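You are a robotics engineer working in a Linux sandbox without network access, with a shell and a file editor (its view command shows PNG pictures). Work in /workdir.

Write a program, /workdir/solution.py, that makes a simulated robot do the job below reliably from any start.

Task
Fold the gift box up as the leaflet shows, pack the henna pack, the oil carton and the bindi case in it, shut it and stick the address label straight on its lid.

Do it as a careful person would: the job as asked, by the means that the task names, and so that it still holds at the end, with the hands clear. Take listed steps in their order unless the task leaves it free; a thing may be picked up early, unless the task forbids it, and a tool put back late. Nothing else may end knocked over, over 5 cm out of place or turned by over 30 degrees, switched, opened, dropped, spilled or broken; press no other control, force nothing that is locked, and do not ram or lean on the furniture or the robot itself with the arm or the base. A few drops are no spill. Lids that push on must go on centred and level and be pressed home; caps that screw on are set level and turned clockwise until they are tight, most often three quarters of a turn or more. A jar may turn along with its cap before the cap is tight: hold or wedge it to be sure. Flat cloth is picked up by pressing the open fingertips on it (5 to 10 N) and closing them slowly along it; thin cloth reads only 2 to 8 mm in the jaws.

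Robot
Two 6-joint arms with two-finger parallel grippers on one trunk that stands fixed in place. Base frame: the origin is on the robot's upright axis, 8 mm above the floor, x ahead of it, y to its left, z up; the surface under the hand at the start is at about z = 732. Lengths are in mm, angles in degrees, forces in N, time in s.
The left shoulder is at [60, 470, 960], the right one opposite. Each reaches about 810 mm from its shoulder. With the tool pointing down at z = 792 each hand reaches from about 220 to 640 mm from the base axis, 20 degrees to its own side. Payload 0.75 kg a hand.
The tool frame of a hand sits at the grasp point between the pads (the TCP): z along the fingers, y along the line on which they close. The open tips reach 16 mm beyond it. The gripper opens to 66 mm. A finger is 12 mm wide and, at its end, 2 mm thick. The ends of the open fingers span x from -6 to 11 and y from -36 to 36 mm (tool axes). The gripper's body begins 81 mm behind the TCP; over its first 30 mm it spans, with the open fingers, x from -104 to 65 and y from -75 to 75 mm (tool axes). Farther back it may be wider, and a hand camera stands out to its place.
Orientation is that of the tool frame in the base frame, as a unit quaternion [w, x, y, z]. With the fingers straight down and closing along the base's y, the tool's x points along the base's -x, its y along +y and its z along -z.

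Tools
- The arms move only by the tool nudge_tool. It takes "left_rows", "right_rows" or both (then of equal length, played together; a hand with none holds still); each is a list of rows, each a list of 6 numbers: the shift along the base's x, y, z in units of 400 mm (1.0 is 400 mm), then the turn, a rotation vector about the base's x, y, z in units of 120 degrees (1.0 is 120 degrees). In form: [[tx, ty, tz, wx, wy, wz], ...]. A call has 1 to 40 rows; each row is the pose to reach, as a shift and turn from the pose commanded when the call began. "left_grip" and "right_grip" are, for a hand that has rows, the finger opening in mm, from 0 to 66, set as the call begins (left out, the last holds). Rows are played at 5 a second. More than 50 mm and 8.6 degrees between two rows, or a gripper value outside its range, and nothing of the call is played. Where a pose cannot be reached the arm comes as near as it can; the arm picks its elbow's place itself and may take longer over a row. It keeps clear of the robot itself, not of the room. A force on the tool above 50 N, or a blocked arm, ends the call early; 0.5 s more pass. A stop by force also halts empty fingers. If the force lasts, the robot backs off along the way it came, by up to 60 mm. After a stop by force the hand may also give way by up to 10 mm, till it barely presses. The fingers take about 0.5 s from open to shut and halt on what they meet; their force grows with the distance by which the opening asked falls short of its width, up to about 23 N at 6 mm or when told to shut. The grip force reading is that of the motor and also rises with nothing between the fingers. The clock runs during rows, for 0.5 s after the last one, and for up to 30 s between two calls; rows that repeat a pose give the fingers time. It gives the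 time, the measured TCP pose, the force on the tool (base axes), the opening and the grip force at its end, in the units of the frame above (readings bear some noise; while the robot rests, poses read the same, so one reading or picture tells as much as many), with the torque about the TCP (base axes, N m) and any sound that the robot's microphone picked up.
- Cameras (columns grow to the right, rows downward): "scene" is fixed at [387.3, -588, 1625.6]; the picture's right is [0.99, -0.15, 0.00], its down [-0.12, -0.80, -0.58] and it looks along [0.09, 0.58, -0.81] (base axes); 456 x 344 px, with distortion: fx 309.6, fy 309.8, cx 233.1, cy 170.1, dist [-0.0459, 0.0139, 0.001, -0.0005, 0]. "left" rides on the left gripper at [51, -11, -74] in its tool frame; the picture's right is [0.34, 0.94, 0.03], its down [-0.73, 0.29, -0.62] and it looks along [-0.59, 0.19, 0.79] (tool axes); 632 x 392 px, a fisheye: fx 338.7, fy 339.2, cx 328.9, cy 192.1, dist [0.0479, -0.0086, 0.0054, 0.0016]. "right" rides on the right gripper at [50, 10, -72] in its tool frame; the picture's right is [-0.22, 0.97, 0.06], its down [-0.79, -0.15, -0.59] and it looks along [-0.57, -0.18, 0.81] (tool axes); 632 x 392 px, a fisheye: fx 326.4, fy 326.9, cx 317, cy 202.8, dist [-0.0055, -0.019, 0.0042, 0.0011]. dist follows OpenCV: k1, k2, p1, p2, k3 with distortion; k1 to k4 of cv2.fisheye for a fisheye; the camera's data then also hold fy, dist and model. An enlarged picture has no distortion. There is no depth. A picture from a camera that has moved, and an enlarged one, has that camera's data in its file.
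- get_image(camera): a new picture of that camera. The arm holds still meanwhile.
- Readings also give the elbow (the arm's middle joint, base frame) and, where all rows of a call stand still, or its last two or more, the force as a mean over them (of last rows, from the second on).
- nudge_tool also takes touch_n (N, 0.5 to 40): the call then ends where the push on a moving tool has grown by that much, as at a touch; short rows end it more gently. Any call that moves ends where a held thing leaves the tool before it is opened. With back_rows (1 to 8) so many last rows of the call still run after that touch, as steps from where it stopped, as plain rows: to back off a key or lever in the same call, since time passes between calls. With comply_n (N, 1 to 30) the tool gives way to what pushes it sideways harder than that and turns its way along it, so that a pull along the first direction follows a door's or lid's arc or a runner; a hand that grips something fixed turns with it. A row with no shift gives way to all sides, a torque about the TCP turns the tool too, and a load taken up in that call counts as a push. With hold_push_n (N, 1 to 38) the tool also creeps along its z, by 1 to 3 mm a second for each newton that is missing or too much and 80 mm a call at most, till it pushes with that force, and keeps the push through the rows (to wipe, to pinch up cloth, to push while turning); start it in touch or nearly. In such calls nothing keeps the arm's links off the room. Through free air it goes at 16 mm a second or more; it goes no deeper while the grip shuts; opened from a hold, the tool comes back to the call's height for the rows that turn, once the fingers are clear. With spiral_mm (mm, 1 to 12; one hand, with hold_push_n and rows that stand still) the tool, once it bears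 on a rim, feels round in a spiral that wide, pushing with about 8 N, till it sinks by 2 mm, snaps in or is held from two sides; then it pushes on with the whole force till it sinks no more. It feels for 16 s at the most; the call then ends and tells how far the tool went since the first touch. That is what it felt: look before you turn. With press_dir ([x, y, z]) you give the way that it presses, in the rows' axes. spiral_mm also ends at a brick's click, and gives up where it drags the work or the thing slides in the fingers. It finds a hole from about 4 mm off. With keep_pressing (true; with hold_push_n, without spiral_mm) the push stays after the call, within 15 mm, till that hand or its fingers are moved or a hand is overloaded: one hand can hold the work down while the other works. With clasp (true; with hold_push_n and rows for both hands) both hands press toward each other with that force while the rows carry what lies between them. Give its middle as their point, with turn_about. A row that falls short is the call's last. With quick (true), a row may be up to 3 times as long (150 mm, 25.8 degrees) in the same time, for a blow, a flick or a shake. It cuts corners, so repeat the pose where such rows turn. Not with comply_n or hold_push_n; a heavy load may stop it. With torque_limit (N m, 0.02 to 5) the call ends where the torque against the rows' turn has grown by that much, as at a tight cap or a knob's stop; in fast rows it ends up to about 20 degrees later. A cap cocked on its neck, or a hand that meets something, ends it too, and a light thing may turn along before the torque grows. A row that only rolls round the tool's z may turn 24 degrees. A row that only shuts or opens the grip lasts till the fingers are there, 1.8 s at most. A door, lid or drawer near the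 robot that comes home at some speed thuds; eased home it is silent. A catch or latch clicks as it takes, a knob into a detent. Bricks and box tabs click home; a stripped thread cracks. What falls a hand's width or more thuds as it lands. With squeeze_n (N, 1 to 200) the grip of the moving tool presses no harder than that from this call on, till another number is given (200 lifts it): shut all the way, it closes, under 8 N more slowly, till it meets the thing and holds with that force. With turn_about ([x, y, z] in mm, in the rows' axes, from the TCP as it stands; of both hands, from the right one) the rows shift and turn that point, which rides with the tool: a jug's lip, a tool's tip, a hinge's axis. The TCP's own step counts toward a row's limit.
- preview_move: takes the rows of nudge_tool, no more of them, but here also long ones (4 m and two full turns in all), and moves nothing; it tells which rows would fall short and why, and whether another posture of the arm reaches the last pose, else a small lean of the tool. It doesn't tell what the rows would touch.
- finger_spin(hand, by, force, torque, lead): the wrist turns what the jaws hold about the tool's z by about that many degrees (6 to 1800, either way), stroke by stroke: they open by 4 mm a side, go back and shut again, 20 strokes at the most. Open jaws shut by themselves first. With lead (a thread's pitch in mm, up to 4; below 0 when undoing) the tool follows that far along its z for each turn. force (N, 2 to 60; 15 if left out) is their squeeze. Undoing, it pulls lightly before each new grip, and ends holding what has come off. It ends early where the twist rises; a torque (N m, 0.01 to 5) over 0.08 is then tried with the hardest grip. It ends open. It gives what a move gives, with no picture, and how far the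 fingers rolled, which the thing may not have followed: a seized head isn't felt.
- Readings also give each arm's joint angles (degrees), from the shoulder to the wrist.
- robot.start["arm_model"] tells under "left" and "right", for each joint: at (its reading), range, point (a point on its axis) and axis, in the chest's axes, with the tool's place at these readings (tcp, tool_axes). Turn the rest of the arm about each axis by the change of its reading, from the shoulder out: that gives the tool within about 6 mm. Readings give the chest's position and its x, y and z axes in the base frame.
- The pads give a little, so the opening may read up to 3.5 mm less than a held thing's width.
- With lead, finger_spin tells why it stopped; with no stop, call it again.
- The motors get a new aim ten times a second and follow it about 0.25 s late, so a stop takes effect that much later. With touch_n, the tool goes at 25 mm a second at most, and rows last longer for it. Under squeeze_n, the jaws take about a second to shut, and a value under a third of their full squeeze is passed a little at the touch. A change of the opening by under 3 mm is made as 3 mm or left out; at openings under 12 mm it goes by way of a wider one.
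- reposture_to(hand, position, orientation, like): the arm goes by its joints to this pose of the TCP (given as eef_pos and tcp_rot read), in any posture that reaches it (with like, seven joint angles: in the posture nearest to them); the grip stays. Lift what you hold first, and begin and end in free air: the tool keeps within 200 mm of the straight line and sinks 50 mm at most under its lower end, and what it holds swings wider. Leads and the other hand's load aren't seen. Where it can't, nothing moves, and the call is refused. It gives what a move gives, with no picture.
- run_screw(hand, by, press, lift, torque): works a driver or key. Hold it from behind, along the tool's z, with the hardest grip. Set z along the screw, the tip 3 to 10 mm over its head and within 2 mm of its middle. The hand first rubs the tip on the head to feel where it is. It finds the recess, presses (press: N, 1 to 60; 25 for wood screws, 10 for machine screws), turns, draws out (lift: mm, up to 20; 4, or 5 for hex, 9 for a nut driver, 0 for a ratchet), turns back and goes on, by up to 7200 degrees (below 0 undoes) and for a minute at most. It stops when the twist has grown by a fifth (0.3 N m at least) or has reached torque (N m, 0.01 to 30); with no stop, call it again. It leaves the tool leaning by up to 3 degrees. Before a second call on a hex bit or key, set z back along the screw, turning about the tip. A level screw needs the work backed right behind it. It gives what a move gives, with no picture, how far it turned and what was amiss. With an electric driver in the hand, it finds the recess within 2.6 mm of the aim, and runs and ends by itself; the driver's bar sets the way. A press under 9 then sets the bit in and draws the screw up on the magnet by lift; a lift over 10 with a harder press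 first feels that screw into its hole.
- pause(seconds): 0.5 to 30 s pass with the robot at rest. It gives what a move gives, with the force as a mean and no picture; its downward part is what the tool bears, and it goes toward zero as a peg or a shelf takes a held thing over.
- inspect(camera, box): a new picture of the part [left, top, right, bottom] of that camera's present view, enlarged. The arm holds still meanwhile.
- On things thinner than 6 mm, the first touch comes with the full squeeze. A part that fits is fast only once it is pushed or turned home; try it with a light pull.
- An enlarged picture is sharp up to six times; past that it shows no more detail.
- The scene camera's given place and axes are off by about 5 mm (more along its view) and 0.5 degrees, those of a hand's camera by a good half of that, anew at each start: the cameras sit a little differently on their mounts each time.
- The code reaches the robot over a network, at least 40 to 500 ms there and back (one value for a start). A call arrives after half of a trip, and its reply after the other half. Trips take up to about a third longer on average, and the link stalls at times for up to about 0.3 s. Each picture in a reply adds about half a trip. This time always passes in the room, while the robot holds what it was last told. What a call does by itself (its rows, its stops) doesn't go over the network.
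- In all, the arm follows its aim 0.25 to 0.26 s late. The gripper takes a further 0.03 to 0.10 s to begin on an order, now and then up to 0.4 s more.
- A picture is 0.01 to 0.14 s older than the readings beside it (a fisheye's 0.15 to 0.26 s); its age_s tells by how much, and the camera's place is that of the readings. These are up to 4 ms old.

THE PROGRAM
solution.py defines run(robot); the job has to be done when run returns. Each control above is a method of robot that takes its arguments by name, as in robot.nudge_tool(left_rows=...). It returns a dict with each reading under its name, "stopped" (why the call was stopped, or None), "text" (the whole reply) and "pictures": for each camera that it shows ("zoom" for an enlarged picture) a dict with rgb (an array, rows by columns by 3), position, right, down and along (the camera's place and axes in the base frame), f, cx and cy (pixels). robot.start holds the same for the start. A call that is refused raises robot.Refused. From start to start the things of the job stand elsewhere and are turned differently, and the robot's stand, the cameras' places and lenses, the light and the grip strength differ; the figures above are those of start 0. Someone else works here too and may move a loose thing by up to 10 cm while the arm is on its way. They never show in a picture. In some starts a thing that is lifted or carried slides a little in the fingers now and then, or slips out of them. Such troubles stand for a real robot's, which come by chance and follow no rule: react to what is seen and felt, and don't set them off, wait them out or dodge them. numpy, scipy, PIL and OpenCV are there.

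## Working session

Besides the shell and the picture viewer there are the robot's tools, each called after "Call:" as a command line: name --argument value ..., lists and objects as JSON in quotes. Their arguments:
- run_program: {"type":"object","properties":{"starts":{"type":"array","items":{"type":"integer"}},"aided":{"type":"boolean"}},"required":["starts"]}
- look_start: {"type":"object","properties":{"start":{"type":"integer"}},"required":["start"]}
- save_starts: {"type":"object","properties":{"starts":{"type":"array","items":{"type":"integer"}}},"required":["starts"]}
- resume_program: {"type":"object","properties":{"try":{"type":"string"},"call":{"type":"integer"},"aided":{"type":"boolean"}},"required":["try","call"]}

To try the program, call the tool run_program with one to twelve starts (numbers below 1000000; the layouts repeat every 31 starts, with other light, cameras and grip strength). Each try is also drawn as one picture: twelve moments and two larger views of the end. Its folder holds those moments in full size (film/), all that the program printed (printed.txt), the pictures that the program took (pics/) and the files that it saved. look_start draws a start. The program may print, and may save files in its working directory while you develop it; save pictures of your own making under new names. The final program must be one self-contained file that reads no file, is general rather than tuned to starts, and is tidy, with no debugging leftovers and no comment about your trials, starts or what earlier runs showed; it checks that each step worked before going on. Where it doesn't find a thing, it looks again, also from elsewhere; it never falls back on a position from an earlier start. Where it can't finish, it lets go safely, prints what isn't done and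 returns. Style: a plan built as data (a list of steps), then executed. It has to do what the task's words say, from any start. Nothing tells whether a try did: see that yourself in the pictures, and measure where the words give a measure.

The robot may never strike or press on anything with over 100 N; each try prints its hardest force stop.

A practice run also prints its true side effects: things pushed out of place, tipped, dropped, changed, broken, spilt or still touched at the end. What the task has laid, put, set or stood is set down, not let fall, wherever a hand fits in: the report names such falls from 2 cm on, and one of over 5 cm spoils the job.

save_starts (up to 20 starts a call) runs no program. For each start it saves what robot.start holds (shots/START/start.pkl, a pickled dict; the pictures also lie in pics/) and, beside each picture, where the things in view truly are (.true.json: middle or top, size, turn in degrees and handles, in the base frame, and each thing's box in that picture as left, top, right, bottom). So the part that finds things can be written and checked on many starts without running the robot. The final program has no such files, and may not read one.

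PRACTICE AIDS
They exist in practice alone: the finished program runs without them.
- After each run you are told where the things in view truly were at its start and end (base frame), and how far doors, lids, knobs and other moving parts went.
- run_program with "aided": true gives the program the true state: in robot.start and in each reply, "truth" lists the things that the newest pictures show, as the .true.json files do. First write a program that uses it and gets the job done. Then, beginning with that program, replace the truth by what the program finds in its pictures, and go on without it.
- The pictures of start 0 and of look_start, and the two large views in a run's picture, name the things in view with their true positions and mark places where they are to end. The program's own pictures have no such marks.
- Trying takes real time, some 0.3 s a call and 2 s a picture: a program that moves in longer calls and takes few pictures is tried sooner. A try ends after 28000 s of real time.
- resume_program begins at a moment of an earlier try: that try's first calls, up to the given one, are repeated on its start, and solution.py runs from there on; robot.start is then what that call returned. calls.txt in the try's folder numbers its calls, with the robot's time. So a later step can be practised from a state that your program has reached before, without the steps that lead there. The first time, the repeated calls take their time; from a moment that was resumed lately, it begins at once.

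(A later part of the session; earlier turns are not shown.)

```bash
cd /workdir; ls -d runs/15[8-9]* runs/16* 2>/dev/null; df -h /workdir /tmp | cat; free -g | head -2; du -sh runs
```

```text
Filesystem      Size  Used Avail Use% Mounted on
/dev/vda        252G  5.7G   76G   7% /
/dev/vda        252G  5.7G   76G   7% /
               total        used        free      shared  buff/cache   available
Mem:               3           0           3           0           0           3
3.9G	runs
```

Call:
run_program --starts '[224,225,226,227,228,229,230,231,232,233,234,235]'

```text
start 224: the program ran to its end; ended at 1639 s after 678 calls; force stops 0; side effects: none; picture: runs/159_start224/film.png
truly, at the start (base frame, mm): gift box middle [372.0, -31.0, 738.0], turned -73.0 degrees; henna pack middle [600.0, 404.0, 753.0], turned 4.0 degrees; gift box inside top [376.0, -30.0, 739.0], turned -73.0 degrees; oil carton middle [557.0, 333.0, 755.0], turned -29.0 degrees; bindi case middle [582.0, 258.0, 752.0], turned 45.0 degrees; address label middle [297.0, -369.0, 811.0], turned -123.0 degrees; gift box front wall middle [298.0, -54.0, 738.0], turned to 0.0 degrees (shut 90.0, open 0.0); gift box right front ear middle [330.0, -156.0, 738.0], turned to -0.0 degrees (shut 90.0, open 0.0); gift box right outer wall middle [406.0, -141.0, 738.0], turned to -0.0 degrees (shut 90.0, open 0.0); gift box back wall middle [447.0, -8.0, 738.0], turned to -0.0 degrees (shut 90.0, open 0.0); gift box right wall top middle [415.0, -170.0, 738.0], turned to -0.0 degrees (shut 90.0, open 0.0); gift box left front ear middle [267.0, 48.0, 738.0], turned to -0.0 degrees (shut 90.0, open 0.0); gift box right back ear middle [477.0, -111.0, 738.0], turned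 to 0.0 degrees (shut 90.0, open 0.0); gift box left outer wall middle [338.0, 79.0, 738.0], turned to -0.0 degrees (shut 90.0, open 0.0); gift box right inner wall middle [423.0, -197.0, 738.0], turned to -0.0 degrees (shut 90.0, open 0.0); gift box left back ear middle [414.0, 94.0, 738.0], turned to 0.0 degrees (shut 90.0, open 0.0)
truly, at the end (base frame, mm): address label middle [406.0, 23.0, 790.0], turned -90.0 degrees; label feeder middle [334.0, -393.0, 774.0], turned -123.0 degrees; gift box left wall top middle [406.0, 108.0, 790.0], turned to 93.4 degrees (shut 90.0, open 0.0); gift box left outer wall middle [406.0, 112.0, 764.0], turned to 89.5 degrees (shut 90.0, open 0.0); gift board middle [583.0, 331.0, 740.0], turned -14.0 degrees; gift box left inner wall middle [406.0, 105.0, 765.0], turned to 85.8 degrees (shut 90.0, open 0.0); gift box right wall top middle [406.0, -62.0, 790.0], turned to 94.8 degrees (shut 90.0, open 0.0); gift box right outer wall middle [406.0, -65.0, 764.0], turned to 89.5 degrees (shut 90.0, open 0.0); gift box right inner wall middle [406.0, -58.0, 764.0], turned to 84.4 degrees (shut 90.0, open 0.0); gift box lid middle [407.0, 23.0, 788.0], turned to 91.5 degrees (shut 90.0, open 0.0); gift box front wall middle [354.0, 23.0, 764.0], turned to 89.3 degrees (shut 90.0, open 0.0); gift box tuck flap middle [357.0, 23.0, 763.0], turned to 88.0 degrees (shut 90.0, open 0.0)
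truly, parts that move: gift box front wall turns from 90 (shut) to 0 (open) degrees: 0 at the start, 0 to 137.4 on the way, 89.3 at the end; gift box right front ear turns from 90 (shut) to 0 (open) degrees: -0 at the start, -5.7 to 161.1 on the way, 89.4 at the end; gift box right outer wall turns from 90 (shut) to 0 (open) degrees: -0 at the start, -0.6 to 91.5 on the way, 89.5 at the end; gift box back wall turns from 90 (shut) to 0 (open) degrees: -0 at the start, -0 to 105.3 on the way, 91.1 at the end; gift box right wall top turns from 90 (shut) to 0 (open) degrees: -0 at the start, -0.5 to 99.2 on the way, 94.8 at the end; gift box left front ear turns from 90 (shut) to 0 (open) degrees: -0 at the start, -5.7 to 152 on the way, 89.4 at the end; gift box right back ear turns from 90 (shut) to 0 (open) degrees: 0 at the start, -3.9 to 149.7 on the way, 89.4 at the end; gift box left outer wall turns from 90 (shut) to 0 (open) degrees: -0 at the start, -0 to 90.5 on the way, 89.5 at the end
The box is folded, packed, shut and labelled.

start 225: the program ran to its end; ended at 1499 s after 705 calls; force stops 1, the hardest at 50 N; side effects: none; picture: runs/159_start225/film.png
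truly, at the start (base frame, mm): gift box middle [335.0, 2.0, 751.0], turned -88.0 degrees; henna pack middle [397.0, 277.0, 766.0], turned -52.0 degrees; gift box inside top [339.0, 2.0, 752.0], turned -88.0 degrees; oil carton middle [489.0, 335.0, 768.0], turned 27.0 degrees; bindi case middle [554.0, 380.0, 765.0], turned 37.0 degrees; address label middle [341.0, -351.0, 825.0], turned -93.0 degrees; gift box right front ear middle [262.0, -108.0, 751.0], turned to -0.0 degrees (shut 90.0, open 0.0); gift box front wall middle [257.0, -1.0, 751.0], turned to 0.0 degrees (shut 90.0, open 0.0); gift box right outer wall middle [339.0, -113.0, 751.0], turned to -0.0 degrees (shut 90.0, open 0.0); gift box right wall top middle [340.0, -143.0, 751.0], turned to -0.0 degrees (shut 90.0, open 0.0); gift box right inner wall middle [341.0, -172.0, 751.0], turned to -0.0 degrees (shut 90.0, open 0.0); gift box right back ear middle [415.0, -103.0, 751.0], turned to 0.0 degrees (shut 90.0, open 0.0); gift box back wall middle [413.0, 4.0, 751.0], turned to -0.0 degrees (shut 90.0, open 0.0); gift box left inner wall middle [330.0, 175.0, 751.0], turned to -0.0 degrees (shut 90.0, open 0.0); gift box left wall top middle [331.0, 146.0, 751.0], turned to -0.0 degrees (shut 90.0, open 0.0); gift box left front ear middle [255.0, 106.0, 751.0], turned to -0.0 degrees (shut 90.0, open 0.0)
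truly, at the end (base frame, mm): address label middle [377.0, 25.0, 803.0], turned -86.0 degrees; label feeder middle [385.0, -353.0, 787.0], turned -93.0 degrees; gift board middle [484.0, 343.0, 753.0], turned 132.0 degrees; gift box left wall top middle [370.0, 110.0, 804.0], turned to 91.2 degrees (shut 90.0, open 0.0); gift box left outer wall middle [370.0, 113.0, 778.0], turned to 89.5 degrees (shut 90.0, open 0.0); gift box left inner wall middle [370.0, 106.0, 778.0], turned to 88.0 degrees (shut 90.0, open 0.0); gift box right wall top middle [383.0, -60.0, 804.0], turned to 94.9 degrees (shut 90.0, open 0.0); gift box right outer wall middle [383.0, -63.0, 778.0], turned to 89.5 degrees (shut 90.0, open 0.0); gift box right inner wall middle [383.0, -56.0, 778.0], turned to 84.3 degrees (shut 90.0, open 0.0); gift box right lid wing middle [383.0, -52.0, 782.0], turned to 88.8 degrees (shut 90.0, open 0.0); gift box lid middle [377.0, 25.0, 802.0], turned to 91.5 degrees (shut 90.0, open 0.0); gift box front wall middle [325.0, 21.0, 777.0], turned to 89.3 degrees (shut 90.0, open 0.0); gift box tuck flap middle [328.0, 21.0, 776.0], turned to 88.0 degrees (shut 90.0, open 0.0); gift box back wall middle [427.0, 29.0, 778.0], turned to 91.2 degrees (shut 90.0, open 0.0)
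truly, parts that move: gift box right front ear turns from 90 (shut) to 0 (open) degrees: -0 at the start, -3.9 to 161 on the way, 89.4 at the end; gift box front wall turns from 90 (shut) to 0 (open) degrees: 0 at the start, 0 to 136.5 on the way, 89.3 at the end; gift box right outer wall turns from 90 (shut) to 0 (open) degrees: -0 at the start, -0.2 to 91.9 on the way, 89.5 at the end; gift box right wall top turns from 90 (shut) to 0 (open) degrees: -0 at the start, -0.6 to 99.3 on the way, 94.9 at the end; gift box right inner wall turns from 90 (shut) to 0 (open) degrees: -0 at the start, -0 to 112.2 on the way, 84.3 at the end; gift box right back ear turns from 90 (shut) to 0 (open) degrees: 0 at the start, -6 to 150.8 on the way, 89.4 at the end; gift box back wall turns from 90 (shut) to 0 (open) degrees: -0 at the start, -0 to 110.5 on the way, 91.2 at the end; gift box left inner wall turns from 90 (shut) to 0 (open) degrees: -0 at the start, -0 to 110.4 on the way, 88 at the end
Trouble at 'raise the front wall': a hand ran into something.
The box is folded, packed, shut and labelled.

start 226: the program ran to its end; ended at 1639 s after 696 calls; force stops 0; side effects: none; picture: runs/159_start226/film.png
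truly, at the start (base frame, mm): gift box middle [356.0, 79.0, 750.0], turned -119.0 degrees; henna pack middle [260.0, 308.0, 765.0], turned -14.0 degrees; gift box inside top [360.0, 77.0, 752.0], turned -119.0 degrees; oil carton middle [314.0, 393.0, 767.0], turned -103.0 degrees; bindi case middle [326.0, 472.0, 764.0], turned -25.0 degrees; address label middle [417.0, -300.0, 824.0], turned -65.0 degrees; gift box right outer wall middle [301.0, -22.0, 750.0], turned to -0.0 degrees (shut 90.0, open 0.0); gift box right back ear middle [372.0, -52.0, 750.0], turned to 0.0 degrees (shut 90.0, open 0.0); gift box back wall middle [425.0, 42.0, 750.0], turned to -0.0 degrees (shut 90.0, open 0.0); gift box right wall top middle [287.0, -48.0, 750.0], turned to -0.0 degrees (shut 90.0, open 0.0); gift box right front ear middle [238.0, 22.0, 750.0], turned to -0.0 degrees (shut 90.0, open 0.0); gift box right inner wall middle [273.0, -73.0, 750.0], turned to 0.0 degrees (shut 90.0, open 0.0); gift box front wall middle [288.0, 116.0, 750.0], turned to 0.0 degrees (shut 90.0, open 0.0); gift box right lid wing middle [447.0, -80.0, 750.0], turned to 0.0 degrees (shut 90.0, open 0.0); gift box lid middle [492.0, 5.0, 750.0], turned to -0.0 degrees (shut 90.0, open 0.0); gift box left back ear middle [475.0, 137.0, 750.0], turned to 0.0 degrees (shut 90.0, open 0.0)
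truly, at the end (base frame, mm): address label middle [384.0, 4.0, 803.0], turned -90.0 degrees; gift board middle [287.0, 398.0, 752.0], turned 172.0 degrees; label feeder middle [457.0, -281.0, 786.0], turned -65.0 degrees; gift box right wall top middle [382.0, -82.0, 803.0], turned to 88.1 degrees (shut 90.0, open 0.0); gift box left wall top middle [381.0, 88.0, 803.0], turned to 94.8 degrees (shut 90.0, open 0.0); gift box right outer wall middle [382.0, -85.0, 777.0], turned to 89.5 degrees (shut 90.0, open 0.0); gift box right front ear middle [353.0, -82.0, 776.0], turned to 89.4 degrees (shut 90.0, open 0.0); gift box right inner wall middle [382.0, -78.0, 778.0], turned to 91.1 degrees (shut 90.0, open 0.0); gift box right lid wing middle [383.0, -74.0, 782.0], turned to 88.8 degrees (shut 90.0, open 0.0); gift box left inner wall middle [381.0, 85.0, 777.0], turned to 84.4 degrees (shut 90.0, open 0.0); gift box lid middle [382.0, 3.0, 801.0], turned to 91.5 degrees (shut 90.0, open 0.0); gift box front wall middle [330.0, 3.0, 776.0], turned to 89.3 degrees (shut 90.0, open 0.0); gift box tuck flap middle [333.0, 3.0, 776.0], turned to 88.0 degrees (shut 90.0, open 0.0)
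truly, parts that move: gift box right outer wall turns from 90 (shut) to 0 (open) degrees: -0 at the start, -0 to 92.1 on the way, 89.5 at the end; gift box right back ear turns from 90 (shut) to 0 (open) degrees: 0 at the start, -4.9 to 150.2 on the way, 89.4 at the end; gift box back wall turns from 90 (shut) to 0 (open) degrees: -0 at the start, -0 to 108.5 on the way, 91.2 at the end; gift box right wall top turns from 90 (shut) to 0 (open) degrees: -0 at the start, -0.5 to 97.7 on the way, 88.1 at the end; gift box right front ear turns from 90 (shut) to 0 (open) degrees: -0 at the start, -3.8 to 160.1 on the way, 89.4 at the end; gift box right inner wall turns from 90 (shut) to 0 (open) degrees: 0 at the start, -0.1 to 111.8 on the way, 91.1 at the end; gift box front wall turns from 90 (shut) to 0 (open) degrees: 0 at the start, 0 to 136.4 on the way, 89.3 at the end; gift box right lid wing turns from 90 (shut) to 0 (open) degrees: 0 at the start, -21.5 to 149.9 on the way, 88.8 at the end
The box is folded, packed, shut and labelled.

start 227: the program ran to its end; ended at 1616 s after 777 calls; force stops 0; side effects: none; picture: runs/159_start227/film.png
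truly, at the start (base frame, mm): gift box middle [300.0, -40.0, 746.0], turned -97.0 degrees; henna pack middle [500.0, 186.0, 762.0], turned -12.0 degrees; gift box inside top [304.0, -41.0, 748.0], turned -97.0 degrees; oil carton middle [502.0, 261.0, 764.0], turned -129.0 degrees; bindi case middle [542.0, 363.0, 761.0], turned 74.0 degrees; address label middle [340.0, -368.0, 820.0], turned -106.0 degrees; gift box right outer wall middle [287.0, -154.0, 746.0], turned to -0.0 degrees (shut 90.0, open 0.0); gift box right front ear middle [212.0, -138.0, 746.0], turned to -0.0 degrees (shut 90.0, open 0.0); gift box left front ear middle [237.0, 75.0, 746.0], turned to -0.0 degrees (shut 90.0, open 0.0); gift box front wall middle [223.0, -31.0, 746.0], turned to 0.0 degrees (shut 90.0, open 0.0); gift box left wall top middle [317.0, 104.0, 746.0], turned to -0.0 degrees (shut 90.0, open 0.0); gift box right wall top middle [284.0, -184.0, 746.0], turned to -0.0 degrees (shut 90.0, open 0.0); gift box left inner wall middle [320.0, 132.0, 746.0], turned to -0.0 degrees (shut 90.0, open 0.0); gift box left outer wall middle [313.0, 74.0, 746.0], turned to -0.0 degrees (shut 90.0, open 0.0); gift box right back ear middle [364.0, -156.0, 746.0], turned to 0.0 degrees (shut 90.0, open 0.0); gift box right inner wall middle [280.0, -213.0, 746.0], turned to -0.0 degrees (shut 90.0, open 0.0)
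truly, at the end (base frame, mm): address label middle [382.0, -1.0, 799.0], turned -94.0 degrees; label feeder middle [382.0, -380.0, 782.0], turned -106.0 degrees; gift board middle [522.0, 283.0, 749.0], turned 163.0 degrees; gift box left wall top middle [386.0, 86.0, 799.0], turned to 90.1 degrees (shut 90.0, open 0.0); gift box right wall top middle [376.0, -84.0, 799.0], turned to 94.8 degrees (shut 90.0, open 0.0); gift box left outer wall middle [386.0, 89.0, 773.0], turned to 89.5 degrees (shut 90.0, open 0.0); gift box right outer wall middle [376.0, -88.0, 773.0], turned to 89.5 degrees (shut 90.0, open 0.0); gift box left inner wall middle [385.0, 82.0, 773.0], turned to 89.1 degrees (shut 90.0, open 0.0); gift box right inner wall middle [376.0, -81.0, 773.0], turned to 84.4 degrees (shut 90.0, open 0.0); gift box right lid wing middle [377.0, -77.0, 778.0], turned to 88.8 degrees (shut 90.0, open 0.0); gift box lid middle [381.0, 1.0, 797.0], turned to 91.5 degrees (shut 90.0, open 0.0); gift box front wall middle [329.0, 4.0, 772.0], turned to 89.3 degrees (shut 90.0, open 0.0); gift box tuck flap middle [332.0, 3.0, 772.0], turned to 88.0 degrees (shut 90.0, open 0.0)
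truly, parts that move: gift box right outer wall turns from 90 (shut) to 0 (open) degrees: -0 at the start, -0.8 to 91.9 on the way, 89.5 at the end; gift box right front ear turns from 90 (shut) to 0 (open) degrees: -0 at the start, -4.1 to 155.1 on the way, 89.4 at the end; gift box left front ear turns from 90 (shut) to 0 (open) degrees: -0 at the start, -4.1 to 162 on the way, 89.5 at the end; gift box front wall turns from 90 (shut) to 0 (open) degrees: 0 at the start, 0 to 136.6 on the way, 89.3 at the end; gift box left wall top turns from 90 (shut) to 0 (open) degrees: -0 at the start, -0.6 to 98.7 on the way, 90.1 at the end; gift box right wall top turns from 90 (shut) to 0 (open) degrees: -0 at the start, -0 to 98 on the way, 94.8 at the end; gift box left inner wall turns from 90 (shut) to 0 (open) degrees: -0 at the start, -0 to 112.5 on the way, 89.1 at the end; gift box left outer wall turns from 90 (shut) to 0 (open) degrees: -0 at the start, -0.2 to 90.5 on the way, 89.5 at the end
Trouble at 'pack the henna pack': the henna pack slipped out of the fingers.
The box is folded, packed, shut and labelled.

start 228: the program ran to its end; ended at 1521 s after 708 calls; force stops 0; side effects: none; picture: runs/159_start228/film.png
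truly, at the start (base frame, mm): gift box middle [373.0, 26.0, 741.0], turned -101.0 degrees; henna pack middle [505.0, 242.0, 756.0], turned -20.0 degrees; gift box inside top [377.0, 25.0, 743.0], turned -101.0 degrees; oil carton middle [501.0, 334.0, 759.0], turned 65.0 degrees; bindi case middle [537.0, 418.0, 755.0], turned -166.0 degrees; address label middle [471.0, -363.0, 815.0], turned -122.0 degrees; gift box left inner wall middle [407.0, 196.0, 741.0], turned to -0.0 degrees (shut 90.0, open 0.0); gift box right outer wall middle [351.0, -87.0, 741.0], turned to -0.0 degrees (shut 90.0, open 0.0); gift box right front ear middle [277.0, -65.0, 741.0], turned to -0.0 degrees (shut 90.0, open 0.0); gift box left wall top middle [401.0, 168.0, 741.0], turned to -0.0 degrees (shut 90.0, open 0.0); gift box right wall top middle [345.0, -116.0, 741.0], turned to -0.0 degrees (shut 90.0, open 0.0); gift box front wall middle [297.0, 41.0, 741.0], turned to 0.0 degrees (shut 90.0, open 0.0); gift board middle [514.0, 336.0, 744.0], turned 170.0 degrees; gift box right back ear middle [427.0, -94.0, 741.0], turned to 0.0 degrees (shut 90.0, open 0.0); gift box right inner wall middle [339.0, -145.0, 741.0], turned to 0.0 degrees (shut 90.0, open 0.0); gift box back wall middle [450.0, 11.0, 741.0], turned to -0.0 degrees (shut 90.0, open 0.0)
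truly, at the end (base frame, mm): address label middle [376.0, -6.0, 794.0], turned -90.0 degrees; label feeder middle [508.0, -387.0, 777.0], turned -122.0 degrees; gift board middle [514.0, 336.0, 744.0], turned 170.0 degrees; gift box right wall top middle [375.0, -88.0, 795.0], turned to 83.0 degrees (shut 90.0, open 0.0); gift box left wall top middle [376.0, 82.0, 794.0], turned to 94.8 degrees (shut 90.0, open 0.0); gift box right outer wall middle [375.0, -91.0, 768.0], turned to 89.5 degrees (shut 90.0, open 0.0); gift box left outer wall middle [376.0, 86.0, 768.0], turned to 89.5 degrees (shut 90.0, open 0.0); gift box right inner wall middle [375.0, -84.0, 769.0], turned to 96.1 degrees (shut 90.0, open 0.0); gift box right lid wing middle [375.0, -80.0, 773.0], turned to 88.8 degrees (shut 90.0, open 0.0); gift box left inner wall middle [376.0, 79.0, 768.0], turned to 84.4 degrees (shut 90.0, open 0.0); gift box lid middle [376.0, -3.0, 792.0], turned to 91.5 degrees (shut 90.0, open 0.0)
truly, parts that move: gift box left inner wall turns from 90 (shut) to 0 (open) degrees: -0 at the start, -0 to 111.3 on the way, 84.4 at the end; gift box right outer wall turns from 90 (shut) to 0 (open) degrees: -0 at the start, -1.3 to 91.2 on the way, 89.5 at the end; gift box right front ear turns from 90 (shut) to 0 (open) degrees: -0 at the start, -4.6 to 154 on the way, 89.4 at the end; gift box left wall top turns from 90 (shut) to 0 (open) degrees: -0 at the start, -0.6 to 98.8 on the way, 94.8 at the end; gift box right wall top turns from 90 (shut) to 0 (open) degrees: -0 at the start, -0.2 to 98.5 on the way, 83 at the end; gift box front wall turns from 90 (shut) to 0 (open) degrees: 0 at the start, 0 to 136.8 on the way, 89.3 at the end; gift box right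 back ear turns from 90 (shut) to 0 (open) degrees: 0 at the start, -1.2 to 152.4 on the way, 89.4 at the end; gift box right inner wall turns from 90 (shut) to 0 (open) degrees: 0 at the start, 0 to 110.8 on the way, 96.1 at the end
The box is folded, packed, shut and labelled.

start 229: the program ran to its end; ended at 1482 s after 701 calls; force stops 0; side effects: none; picture: runs/159_start229/film.png
truly, at the start (base frame, mm): gift box middle [324.0, -16.0, 744.0], turned -91.0 degrees; henna pack middle [565.0, 366.0, 758.0], turned 132.0 degrees; gift box inside top [328.0, -16.0, 745.0], turned -91.0 degrees; oil carton middle [484.0, 341.0, 762.0], turned -70.0 degrees; bindi case middle [451.0, 245.0, 758.0], turned -143.0 degrees; address label middle [367.0, -391.0, 818.0], turned -120.0 degrees; gift box left inner wall middle [326.0, 158.0, 744.0], turned to -0.0 degrees (shut 90.0, open 0.0); gift box left wall top middle [326.0, 129.0, 744.0], turned to -0.0 degrees (shut 90.0, open 0.0); gift box left outer wall middle [325.0, 99.0, 744.0], turned to -0.0 degrees (shut 90.0, open 0.0); gift box left back ear middle [402.0, 91.0, 744.0], turned to 0.0 degrees (shut 90.0, open 0.0); gift box left front ear middle [249.0, 93.0, 744.0], turned to -0.0 degrees (shut 90.0, open 0.0); gift box left lid wing middle [480.0, 78.0, 744.0], turned to 0.0 degrees (shut 90.0, open 0.0); gift board middle [501.0, 317.0, 746.0], turned -43.0 degrees; gift box back wall middle [402.0, -17.0, 744.0], turned to -0.0 degrees (shut 90.0, open 0.0); gift box front wall middle [246.0, -15.0, 744.0], turned to 0.0 degrees (shut 90.0, open 0.0); gift box lid middle [478.0, -18.0, 744.0], turned to -0.0 degrees (shut 90.0, open 0.0)
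truly, at the end (base frame, mm): address label middle [385.0, 2.0, 796.0], turned -88.0 degrees; label feeder middle [405.0, -413.0, 780.0], turned -120.0 degrees; gift board middle [501.0, 317.0, 746.0], turned -43.0 degrees; gift box left wall top middle [381.0, 89.0, 797.0], turned to 84.0 degrees (shut 90.0, open 0.0); gift box right wall top middle [386.0, -81.0, 797.0], turned to 94.8 degrees (shut 90.0, open 0.0); gift box left outer wall middle [381.0, 92.0, 771.0], turned to 89.5 degrees (shut 90.0, open 0.0); gift box right outer wall middle [386.0, -85.0, 771.0], turned to 89.5 degrees (shut 90.0, open 0.0); gift box left inner wall middle [381.0, 85.0, 772.0], turned to 95.1 degrees (shut 90.0, open 0.0); gift box right inner wall middle [386.0, -77.0, 771.0], turned to 84.4 degrees (shut 90.0, open 0.0); gift box right lid wing middle [387.0, -73.0, 775.0], turned to 88.8 degrees (shut 90.0, open 0.0); gift box lid middle [384.0, 4.0, 795.0], turned to 91.5 degrees (shut 90.0, open 0.0)
truly, parts that move: gift box left inner wall turns from 90 (shut) to 0 (open) degrees: -0 at the start, -0 to 113.1 on the way, 95.1 at the end; gift box left wall top turns from 90 (shut) to 0 (open) degrees: -0 at the start, -0.6 to 98.7 on the way, 84 at the end; gift box left outer wall turns from 90 (shut) to 0 (open) degrees: -0 at the start, -0 to 90.5 on the way, 89.5 at the end; gift box left back ear turns from 90 (shut) to 0 (open) degrees: 0 at the start, -5 to 151.2 on the way, 89.4 at the end; gift box left front ear turns from 90 (shut) to 0 (open) degrees: -0 at the start, -2.9 to 159.6 on the way, 89.4 at the end; gift box left lid wing turns from 90 (shut) to 0 (open) degrees: 0 at the start, -16.3 to 149.7 on the way, 88.8 at the end; gift box back wall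 turns from 90 (shut) to 0 (open) degrees: -0 at the start, -0 to 107.7 on the way, 91.2 at the end; gift box front wall turns from 90 (shut) to 0 (open) degrees: 0 at the start, 0 to 135.9 on the way, 89.3 at the end
The box is folded, packed, shut and labelled.

start 230: the program ran to its end; ended at 1541 s after 738 calls; force stops 0; side effects: none; picture: runs/159_start230/film.png
truly, at the start (base frame, mm): gift box middle [376.0, -114.0, 750.0], turned -100.0 degrees; henna pack middle [558.0, 292.0, 764.0], turned 127.0 degrees; gift box inside top [379.0, -115.0, 751.0], turned -100.0 degrees; oil carton middle [492.0, 243.0, 767.0], turned -151.0 degrees; bindi case middle [403.0, 224.0, 763.0], turned -34.0 degrees; address label middle [387.0, -433.0, 823.0], turned -126.0 degrees; gift box front wall middle [299.0, -100.0, 750.0], turned to 0.0 degrees (shut 90.0, open 0.0); gift box right front ear middle [281.0, -206.0, 750.0], turned to -0.0 degrees (shut 90.0, open 0.0); gift box right outer wall middle [355.0, -227.0, 750.0], turned to -0.0 degrees (shut 90.0, open 0.0); gift box left inner wall middle [406.0, 57.0, 750.0], turned to -0.0 degrees (shut 90.0, open 0.0); gift box right wall top middle [350.0, -257.0, 750.0], turned to -0.0 degrees (shut 90.0, open 0.0); gift box left front ear middle [319.0, 5.0, 750.0], turned to -0.0 degrees (shut 90.0, open 0.0); gift box back wall middle [452.0, -128.0, 750.0], turned to -0.0 degrees (shut 90.0, open 0.0); gift box left wall top middle [401.0, 28.0, 750.0], turned to -0.0 degrees (shut 90.0, open 0.0); gift box right back ear middle [432.0, -233.0, 750.0], turned to 0.0 degrees (shut 90.0, open 0.0); gift box right inner wall middle [345.0, -285.0, 750.0], turned to -0.0 degrees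 (shut 90.0, open 0.0)
truly, at the end (base frame, mm): address label middle [385.0, -1.0, 802.0], turned -87.0 degrees; label feeder middle [423.0, -458.0, 786.0], turned -126.0 degrees; gift board middle [479.0, 243.0, 752.0], turned -60.0 degrees; gift box left wall top middle [381.0, 87.0, 803.0], turned to 87.4 degrees (shut 90.0, open 0.0); gift box right wall top middle [389.0, -84.0, 802.0], turned to 94.9 degrees (shut 90.0, open 0.0); gift box left outer wall middle [381.0, 90.0, 776.0], turned to 89.5 degrees (shut 90.0, open 0.0); gift box right outer wall middle [389.0, -87.0, 776.0], turned to 89.5 degrees (shut 90.0, open 0.0); gift box left inner wall middle [382.0, 83.0, 777.0], turned to 91.8 degrees (shut 90.0, open 0.0); gift box right inner wall middle [389.0, -80.0, 776.0], turned to 84.3 degrees (shut 90.0, open 0.0); gift box right lid wing middle [389.0, -75.0, 781.0], turned to 90.5 degrees (shut 90.0, open 0.0); gift box lid middle [386.0, 2.0, 800.0], turned to 91.5 degrees (shut 90.0, open 0.0)
truly, parts that move: gift box front wall turns from 90 (shut) to 0 (open) degrees: 0 at the start, 0 to 136.3 on the way, 89.3 at the end; gift box right front ear turns from 90 (shut) to 0 (open) degrees: -0 at the start, -3.5 to 160 on the way, 89.4 at the end; gift box right outer wall turns from 90 (shut) to 0 (open) degrees: -0 at the start, -0.8 to 91.2 on the way, 89.5 at the end; gift box left inner wall turns from 90 (shut) to 0 (open) degrees: -0 at the start, -0 to 111.9 on the way, 91.8 at the end; gift box right wall top turns from 90 (shut) to 0 (open) degrees: -0 at the start, -0 to 98.8 on the way, 94.9 at the end; gift box left front ear turns from 90 (shut) to 0 (open) degrees: -0 at the start, -3.5 to 160.2 on the way, 89.4 at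 the end; gift box back wall turns from 90 (shut) to 0 (open) degrees: -0 at the start, -0 to 107.9 on the way, 91.1 at the end; gift box left wall top turns from 90 (shut) to 0 (open) degrees: -0 at the start, -0.5 to 99.5 on the way, 87.4 at the end
The box is folded, packed, shut and labelled.

start 231: the program ran to its end; ended at 1585 s after 746 calls; force stops 0; side effects: none; picture: runs/159_start231/film.png
truly, at the start (base frame, mm): gift box middle [341.0, -29.0, 750.0], turned -71.0 degrees; henna pack middle [282.0, 467.0, 766.0], turned 71.0 degrees; gift box inside top [345.0, -28.0, 752.0], turned -71.0 degrees; oil carton middle [354.0, 431.0, 768.0], turned -33.0 degrees; bindi case middle [417.0, 366.0, 764.0], turned -45.0 degrees; address label middle [436.0, -293.0, 824.0], turned -54.0 degrees; gift box back wall middle [415.0, -4.0, 750.0], turned to -0.0 degrees (shut 90.0, open 0.0); gift board middle [358.0, 420.0, 753.0], turned 58.0 degrees; gift box front wall middle [267.0, -54.0, 750.0], turned to 0.0 degrees (shut 90.0, open 0.0); gift box left outer wall middle [304.0, 80.0, 750.0], turned to -0.0 degrees (shut 90.0, open 0.0); gift box left back ear middle [379.0, 97.0, 750.0], turned to 0.0 degrees (shut 90.0, open 0.0); gift box right outer wall middle [378.0, -138.0, 750.0], turned to -0.0 degrees (shut 90.0, open 0.0); gift box left front ear middle [234.0, 48.0, 750.0], turned to -0.0 degrees (shut 90.0, open 0.0); gift box left wall top middle [294.0, 108.0, 750.0], turned to -0.0 degrees (shut 90.0, open 0.0); gift box right back ear middle [448.0, -106.0, 750.0], turned to 0.0 degrees (shut 90.0, open 0.0); gift box lid middle [487.0, 21.0, 750.0], turned to -0.0 degrees (shut 90.0, open 0.0)
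truly, at the end (base frame, mm): address label middle [391.0, 33.0, 803.0], turned -86.0 degrees; gift board middle [358.0, 420.0, 753.0], turned 58.0 degrees; label feeder middle [472.0, -267.0, 786.0], turned -54.0 degrees; gift box left wall top middle [382.0, 120.0, 804.0], turned to 80.9 degrees (shut 90.0, open 0.0); gift box left outer wall middle [382.0, 123.0, 777.0], turned to 89.5 degrees (shut 90.0, open 0.0); gift box left inner wall middle [382.0, 116.0, 779.0], turned to 98.2 degrees (shut 90.0, open 0.0); gift box left lid wing middle [383.0, 112.0, 782.0], turned to 88.9 degrees (shut 90.0, open 0.0); gift box right wall top middle [393.0, -50.0, 803.0], turned to 92.0 degrees (shut 90.0, open 0.0); gift box right outer wall middle [393.0, -53.0, 777.0], turned to 89.5 degrees (shut 90.0, open 0.0); gift box right inner wall middle [393.0, -46.0, 777.0], turned to 87.2 degrees (shut 90.0, open 0.0); gift box lid middle [388.0, 35.0, 801.0], turned to 91.5 degrees (shut 90.0, open 0.0); gift box front wall middle [336.0, 32.0, 777.0], turned to 89.3 degrees (shut 90.0, open 0.0); gift box tuck flap middle [339.0, 32.0, 776.0], turned to 88.0 degrees (shut 90.0, open 0.0); gift box back wall middle [438.0, 38.0, 777.0], turned to 91.2 degrees (shut 90.0, open 0.0)
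truly, parts that move: gift box back wall turns from 90 (shut) to 0 (open) degrees: -0 at the start, -0 to 110.7 on the way, 91.2 at the end; gift box front wall turns from 90 (shut) to 0 (open) degrees: 0 at the start, 0 to 137.4 on the way, 89.3 at the end; gift box left outer wall turns from 90 (shut) to 0 (open) degrees: -0 at the start, -0 to 90.5 on the way, 89.5 at the end; gift box left back ear turns from 90 (shut) to 0 (open) degrees: 0 at the start, -1 to 150.5 on the way, 89.5 at the end; gift box right outer wall turns from 90 (shut) to 0 (open) degrees: -0 at the start, -0.7 to 91.3 on the way, 89.5 at the end; gift box left front ear turns from 90 (shut) to 0 (open) degrees: -0 at the start, -5.8 to 159.8 on the way, 89.4 at the end; gift box left wall top turns from 90 (shut) to 0 (open) degrees: -0 at the start, -0 to 98.8 on the way, 80.9 at the end; gift box right back ear turns from 90 (shut) to 0 (open) degrees: 0 at the start, -5.6 to 152 on the way, 89.4 at the end
The box is folded, packed, shut and labelled.

start 232: the program ran to its end; ended at 2050 s after 864 calls; force stops 3, the hardest at 62 N; side effects: none; picture: runs/159_start232/film.png
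truly, at the start (base frame, mm): gift box middle [342.0, -157.0, 739.0], turned -71.0 degrees; henna pack middle [603.0, 229.0, 754.0], turned -87.0 degrees; gift box inside top [346.0, -155.0, 741.0], turned -71.0 degrees; oil carton middle [532.0, 176.0, 758.0], turned -164.0 degrees; bindi case middle [452.0, 160.0, 754.0], turned -164.0 degrees; address label middle [273.0, -430.0, 813.0], turned -88.0 degrees; gift box right outer wall middle [380.0, -265.0, 739.0], turned to -0.0 degrees (shut 90.0, open 0.0); gift box right back ear middle [450.0, -232.0, 739.0], turned to 0.0 degrees (shut 90.0, open 0.0); gift box right wall top middle [390.0, -293.0, 739.0], turned to -0.0 degrees (shut 90.0, open 0.0); gift box back wall middle [416.0, -131.0, 739.0], turned to -0.0 degrees (shut 90.0, open 0.0); gift box right inner wall middle [400.0, -321.0, 739.0], turned to -0.0 degrees (shut 90.0, open 0.0); gift box right front ear middle [305.0, -283.0, 739.0], turned to -0.0 degrees (shut 90.0, open 0.0); gift box front wall middle [269.0, -182.0, 739.0], turned to 0.0 degrees (shut 90.0, open 0.0); gift box right lid wing middle [520.0, -196.0, 739.0], turned to 0.0 degrees (shut 90.0, open 0.0); gift box lid middle [488.0, -105.0, 739.0], turned to -0.0 degrees (shut 90.0, open 0.0); gift box left inner wall middle [284.0, 7.0, 739.0], turned to -0.0 degrees (shut 90.0, open 0.0)
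truly, at the end (base frame, mm): address label middle [312.0, -428.0, 813.0], turned -88.0 degrees; label feeder middle [317.0, -429.0, 775.0], turned -88.0 degrees; gift box right wall top middle [378.0, -86.0, 792.0], turned to 92.8 degrees (shut 90.0, open 0.0); gift box left wall top middle [388.0, 84.0, 792.0], turned to 87.7 degrees (shut 90.0, open 0.0); gift box right outer wall middle [378.0, -90.0, 766.0], turned to 89.5 degrees (shut 90.0, open 0.0); gift board middle [535.0, 198.0, 742.0], turned -60.0 degrees; gift box left outer wall middle [388.0, 87.0, 766.0], turned to 89.5 degrees (shut 90.0, open 0.0); gift box right inner wall middle [378.0, -83.0, 766.0], turned to 86.5 degrees (shut 90.0, open 0.0); gift box right lid wing middle [379.0, -79.0, 771.0], turned to 88.8 degrees (shut 90.0, open 0.0); gift box left inner wall middle [388.0, 80.0, 767.0], turned to 91.5 degrees (shut 90.0, open 0.0); gift box left lid wing middle [388.0, 76.0, 771.0], turned to 89.7 degrees (shut 90.0, open 0.0); gift box lid middle [384.0, -1.0, 790.0], turned to 91.3 degrees (shut 90.0, open 0.0)
truly, parts that move: gift box right outer wall turns from 90 (shut) to 0 (open) degrees: -0 at the start, -0.5 to 92 on the way, 89.5 at the end; gift box right back ear turns from 90 (shut) to 0 (open) degrees: 0 at the start, -1.1 to 149.1 on the way, 89.4 at the end; gift box right wall top turns from 90 (shut) to 0 (open) degrees: -0 at the start, -0 to 95.2 on the way, 92.8 at the end; gift box back wall turns from 90 (shut) to 0 (open) degrees: -0 at the start, -0 to 110.8 on the way, 91.2 at the end; gift box right inner wall turns from 90 (shut) to 0 (open) degrees: -0 at the start, -0.1 to 110.3 on the way, 86.5 at the end; gift box right front ear turns from 90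 (shut) to 0 (open) degrees: -0 at the start, -4.6 to 161 on the way, 89.4 at the end; gift box front wall turns from 90 (shut) to 0 (open) degrees: 0 at the start, 0 to 136.9 on the way, 89.2 at the end; gift box right lid wing turns from 90 (shut) to 0 (open) degrees: 0 at the start, -0.8 to 150.9 on the way, 88.8 at the end
Trouble at 'peel the label off its feeder': a hand ran into something.
Trouble at 'peel the label off its feeder': a hand ran into something.
Trouble at 'peel the label off its feeder': a hand ran into something.
Could not peel the label off its feeder: its check failed. Not done: peel the label off its feeder; stick the label on the lid.

start 233: the program ran to its end; ended at 1534 s after 708 calls; force stops 0; side effects: none; picture: runs/159_start233/film.png
truly, at the start (base frame, mm): gift box middle [318.0, -61.0, 746.0], turned -90.0 degrees; henna pack middle [462.0, 167.0, 761.0], turned 98.0 degrees; gift box inside top [322.0, -61.0, 747.0], turned -90.0 degrees; oil carton middle [521.0, 161.0, 763.0], turned 115.0 degrees; bindi case middle [604.0, 165.0, 761.0], turned 171.0 degrees; address label middle [292.0, -421.0, 819.0], turned -110.0 degrees; gift box right wall top middle [318.0, -206.0, 746.0], turned to -0.0 degrees (shut 90.0, open 0.0); gift box right back ear middle [395.0, -168.0, 746.0], turned to 0.0 degrees (shut 90.0, open 0.0); gift box right inner wall middle [318.0, -235.0, 746.0], turned to -0.0 degrees (shut 90.0, open 0.0); gift box right outer wall middle [318.0, -176.0, 746.0], turned to -0.0 degrees (shut 90.0, open 0.0); gift box left inner wall middle [318.0, 113.0, 746.0], turned to -0.0 degrees (shut 90.0, open 0.0); gift box right lid wing middle [474.0, -157.0, 746.0], turned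 to 0.0 degrees (shut 90.0, open 0.0); gift box right front ear middle [242.0, -168.0, 746.0], turned to -0.0 degrees (shut 90.0, open 0.0); gift box left wall top middle [318.0, 84.0, 746.0], turned to -0.0 degrees (shut 90.0, open 0.0); gift box left outer wall middle [318.0, 54.0, 746.0], turned to -0.0 degrees (shut 90.0, open 0.0); gift box back wall middle [396.0, -61.0, 746.0], turned to -0.0 degrees (shut 90.0, open 0.0)
truly, at the end (base frame, mm): address label middle [376.0, -23.0, 798.0], turned -98.0 degrees; label feeder middle [333.0, -436.0, 782.0], turned -110.0 degrees; gift box right wall top middle [365.0, -106.0, 799.0], turned to 85.8 degrees (shut 90.0, open 0.0); gift box right outer wall middle [364.0, -109.0, 772.0], turned to 89.5 degrees (shut 90.0, open 0.0); gift box right inner wall middle [365.0, -102.0, 774.0], turned to 93.4 degrees (shut 90.0, open 0.0); gift box right lid wing middle [367.0, -98.0, 777.0], turned to 88.8 degrees (shut 90.0, open 0.0); gift box left wall top middle [387.0, 63.0, 799.0], turned to 84.5 degrees (shut 90.0, open 0.0); gift box left outer wall middle [387.0, 67.0, 772.0], turned to 89.5 degrees (shut 90.0, open 0.0); gift box left inner wall middle [386.0, 60.0, 774.0], turned to 94.7 degrees (shut 90.0, open 0.0); gift board middle [533.0, 146.0, 748.0], turned 84.0 degrees; gift box lid middle [376.0, -21.0, 796.0], turned to 91.5 degrees (shut 90.0, open 0.0); gift box back wall middle [426.0, -28.0, 772.0], turned to 91.1 degrees (shut 90.0, open 0.0); gift box front wall middle [324.0, -14.0, 772.0], turned to 89.3 degrees (shut 90.0, open 0.0); gift box tuck flap middle [327.0, -15.0, 771.0], turned to 88.0 degrees (shut 90.0, open 0.0)
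truly, parts that move: gift box right wall top turns from 90 (shut) to 0 (open) degrees: -0 at the start, -0 to 98.2 on the way, 85.8 at the end; gift box right back ear turns from 90 (shut) to 0 (open) degrees: 0 at the start, -1.1 to 148 on the way, 89.4 at the end; gift box right inner wall turns from 90 (shut) to 0 (open) degrees: -0 at the start, -0 to 113.5 on the way, 93.4 at the end; gift box right outer wall turns from 90 (shut) to 0 (open) degrees: -0 at the start, -0 to 91.5 on the way, 89.5 at the end; gift box left inner wall turns from 90 (shut) to 0 (open) degrees: -0 at the start, -0 to 110.2 on the way, 94.7 at the end; gift box right lid wing turns from 90 (shut) to 0 (open) degrees: 0 at the start, -0.5 to 147.1 on the way, 88.8 at the end; gift box right front ear turns from 90 (shut) to 0 (open) degrees: -0 at the start, -3.1 to 160.1 on the way, 89.4 at the end; gift box left wall top turns from 90 (shut) to 0 (open) degrees: -0 at the start, -0.5 to 98.7 on the way, 84.5 at the end
The box is folded, packed, shut and labelled.

start 234: the program ran to its end; ended at 1691 s after 727 calls; force stops 0; side effects: none; picture: runs/159_start234/film.png
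truly, at the start (base frame, mm): gift box middle [400.0, 96.0, 744.0], turned -63.0 degrees; henna pack middle [365.0, 411.0, 760.0], turned -60.0 degrees; gift box inside top [404.0, 98.0, 746.0], turned -63.0 degrees; oil carton middle [421.0, 443.0, 763.0], turned 103.0 degrees; bindi case middle [473.0, 464.0, 759.0], turned -41.0 degrees; address label middle [522.0, -246.0, 818.0], turned -62.0 degrees; gift box front wall middle [331.0, 61.0, 744.0], turned to 0.0 degrees (shut 90.0, open 0.0); gift box right front ear middle [381.0, -34.0, 744.0], turned to -0.0 degrees (shut 90.0, open 0.0); gift box left front ear middle [283.0, 156.0, 744.0], turned to -0.0 degrees (shut 90.0, open 0.0); gift box right outer wall middle [453.0, -6.0, 744.0], turned to -0.0 degrees (shut 90.0, open 0.0); gift box left outer wall middle [347.0, 198.0, 744.0], turned to -0.0 degrees (shut 90.0, open 0.0); gift box right wall top middle [466.0, -33.0, 744.0], turned to -0.0 degrees (shut 90.0, open 0.0); gift box left wall top middle [334.0, 225.0, 744.0], turned to -0.0 degrees (shut 90.0, open 0.0); gift box right inner wall middle [480.0, -58.0, 744.0], turned to -0.0 degrees (shut 90.0, open 0.0); gift box back wall middle [470.0, 132.0, 744.0], turned to -0.0 degrees (shut 90.0, open 0.0); gift box left inner wall middle [321.0, 251.0, 744.0], turned to -0.0 degrees (shut 90.0, open 0.0)
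truly, at the end (base frame, mm): address label middle [385.0, -6.0, 797.0], turned -89.0 degrees; gift board middle [420.0, 437.0, 747.0], turned 115.0 degrees; gift box left wall top middle [381.0, 81.0, 797.0], turned to 94.8 degrees (shut 90.0, open 0.0); label feeder middle [561.0, -226.0, 780.0], turned -62.0 degrees; gift box right wall top middle [384.0, -89.0, 797.0], turned to 94.9 degrees (shut 90.0, open 0.0); gift box left outer wall middle [381.0, 85.0, 771.0], turned to 89.5 degrees (shut 90.0, open 0.0); gift box right outer wall middle [384.0, -92.0, 771.0], turned to 89.5 degrees (shut 90.0, open 0.0); gift box left inner wall middle [381.0, 77.0, 771.0], turned to 84.4 degrees (shut 90.0, open 0.0); gift box right inner wall middle [384.0, -85.0, 771.0], turned to 84.3 degrees (shut 90.0, open 0.0); gift box right lid wing middle [385.0, -81.0, 776.0], turned to 89.0 degrees (shut 90.0, open 0.0); gift box lid middle [383.0, -4.0, 795.0], turned to 91.5 degrees (shut 90.0, open 0.0)
truly, parts that move: gift box front wall turns from 90 (shut) to 0 (open) degrees: 0 at the start, 0 to 138.6 on the way, 89.3 at the end; gift box right front ear turns from 90 (shut) to 0 (open) degrees: -0 at the start, -8.3 to 162 on the way, 89.5 at the end; gift box left front ear turns from 90 (shut) to 0 (open) degrees: -0 at the start, -8.3 to 154.6 on the way, 89.4 at the end; gift box right outer wall turns from 90 (shut) to 0 (open) degrees: -0 at the start, -0.2 to 91.3 on the way, 89.5 at the end; gift box left outer wall turns from 90 (shut) to 0 (open) degrees: -0 at the start, -0 to 90.5 on the way, 89.5 at the end; gift box right wall top turns from 90 (shut) to 0 (open) degrees: -0 at the start, -0.7 to 99.3 on the way, 94.9 at the end; gift box left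 wall top turns from 90 (shut) to 0 (open) degrees: -0 at the start, -0 to 98.9 on the way, 94.8 at the end; gift box right inner wall turns from 90 (shut) to 0 (open) degrees: -0 at the start, -0 to 111.3 on the way, 84.3 at the end
The box is folded, packed, shut and labelled.

start 235: the program ran to its end; ended at 1634 s after 718 calls; force stops 0; side effects: none; picture: runs/159_start235/film.png
truly, at the start (base frame, mm): gift box middle [299.0, 14.0, 740.0], turned -89.0 degrees; henna pack middle [297.0, 433.0, 755.0], turned 36.0 degrees; gift box inside top [303.0, 14.0, 742.0], turned -89.0 degrees; oil carton middle [356.0, 362.0, 758.0], turned 63.0 degrees; bindi case middle [405.0, 316.0, 754.0], turned 154.0 degrees; address label middle [413.0, -299.0, 814.0], turned -68.0 degrees; gift board middle [345.0, 367.0, 743.0], turned 42.0 degrees; gift box front wall middle [221.0, 14.0, 740.0], turned to 0.0 degrees (shut 90.0, open 0.0); gift box right outer wall middle [300.0, -101.0, 740.0], turned to -0.0 degrees (shut 90.0, open 0.0); gift box back wall middle [377.0, 15.0, 740.0], turned to -0.0 degrees (shut 90.0, open 0.0); gift box right front ear middle [223.0, -94.0, 740.0], turned to -0.0 degrees (shut 90.0, open 0.0); gift box right back ear middle [376.0, -92.0, 740.0], turned to 0.0 degrees (shut 90.0, open 0.0); gift box right wall top middle [300.0, -131.0, 740.0], turned to -0.0 degrees (shut 90.0, open 0.0); gift box left inner wall middle [297.0, 188.0, 740.0], turned to -0.0 degrees (shut 90.0, open 0.0); gift box right inner wall middle [300.0, -160.0, 740.0], turned to 0.0 degrees (shut 90.0, open 0.0); gift box left outer wall middle [297.0, 129.0, 740.0], turned to -0.0 degrees (shut 90.0, open 0.0)
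truly, at the end (base frame, mm): gift box inside top [389.0, 3.0, 742.0], turned -87.0 degrees; address label middle [387.0, 0.0, 793.0], turned -87.0 degrees; gift board middle [346.0, 370.0, 743.0], turned 42.0 degrees; label feeder middle [454.0, -287.0, 776.0], turned -67.0 degrees; gift box left wall top middle [381.0, 88.0, 793.0], turned to 94.8 degrees (shut 90.0, open 0.0); gift box right wall top middle [390.0, -82.0, 794.0], turned to 85.8 degrees (shut 90.0, open 0.0); gift box left outer wall middle [381.0, 92.0, 767.0], turned to 89.5 degrees (shut 90.0, open 0.0); gift box right outer wall middle [390.0, -85.0, 767.0], turned to 89.5 degrees (shut 90.0, open 0.0); gift box right inner wall middle [389.0, -78.0, 768.0], turned to 93.4 degrees (shut 90.0, open 0.0); gift box left inner wall middle [381.0, 85.0, 767.0], turned to 84.4 degrees (shut 90.0, open 0.0); gift box right lid wing middle [390.0, -74.0, 772.0], turned to 89.8 degrees (shut 90.0, open 0.0); gift box lid middle [386.0, 3.0, 791.0], turned to 91.5 degrees (shut 90.0, open 0.0)
truly, parts that move: gift box front wall turns from 90 (shut) to 0 (open) degrees: 0 at the start, 0 to 137.1 on the way, 89.3 at the end; gift box right outer wall turns from 90 (shut) to 0 (open) degrees: -0 at the start, -0.1 to 92 on the way, 89.5 at the end; gift box back wall turns from 90 (shut) to 0 (open) degrees: -0 at the start, -0 to 109 on the way, 91.1 at the end; gift box right front ear turns from 90 (shut) to 0 (open) degrees: -0 at the start, -5.1 to 161.3 on the way, 89.4 at the end; gift box right back ear turns from 90 (shut) to 0 (open) degrees: 0 at the start, -4.2 to 149.1 on the way, 89.4 at the end; gift box right wall top turns from 90 (shut) to 0 (open) degrees: -0 at the start, -0.5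 to 98.9 on the way, 85.8 at the end; gift box left inner wall turns from 90 (shut) to 0 (open) degrees: -0 at the start, -0 to 112.5 on the way, 84.4 at the end; gift box right inner wall turns from 90 (shut) to 0 (open) degrees: 0 at the start, 0 to 110.7 on the way, 93.4 at the end
The box is folded, packed, shut and labelled.
```

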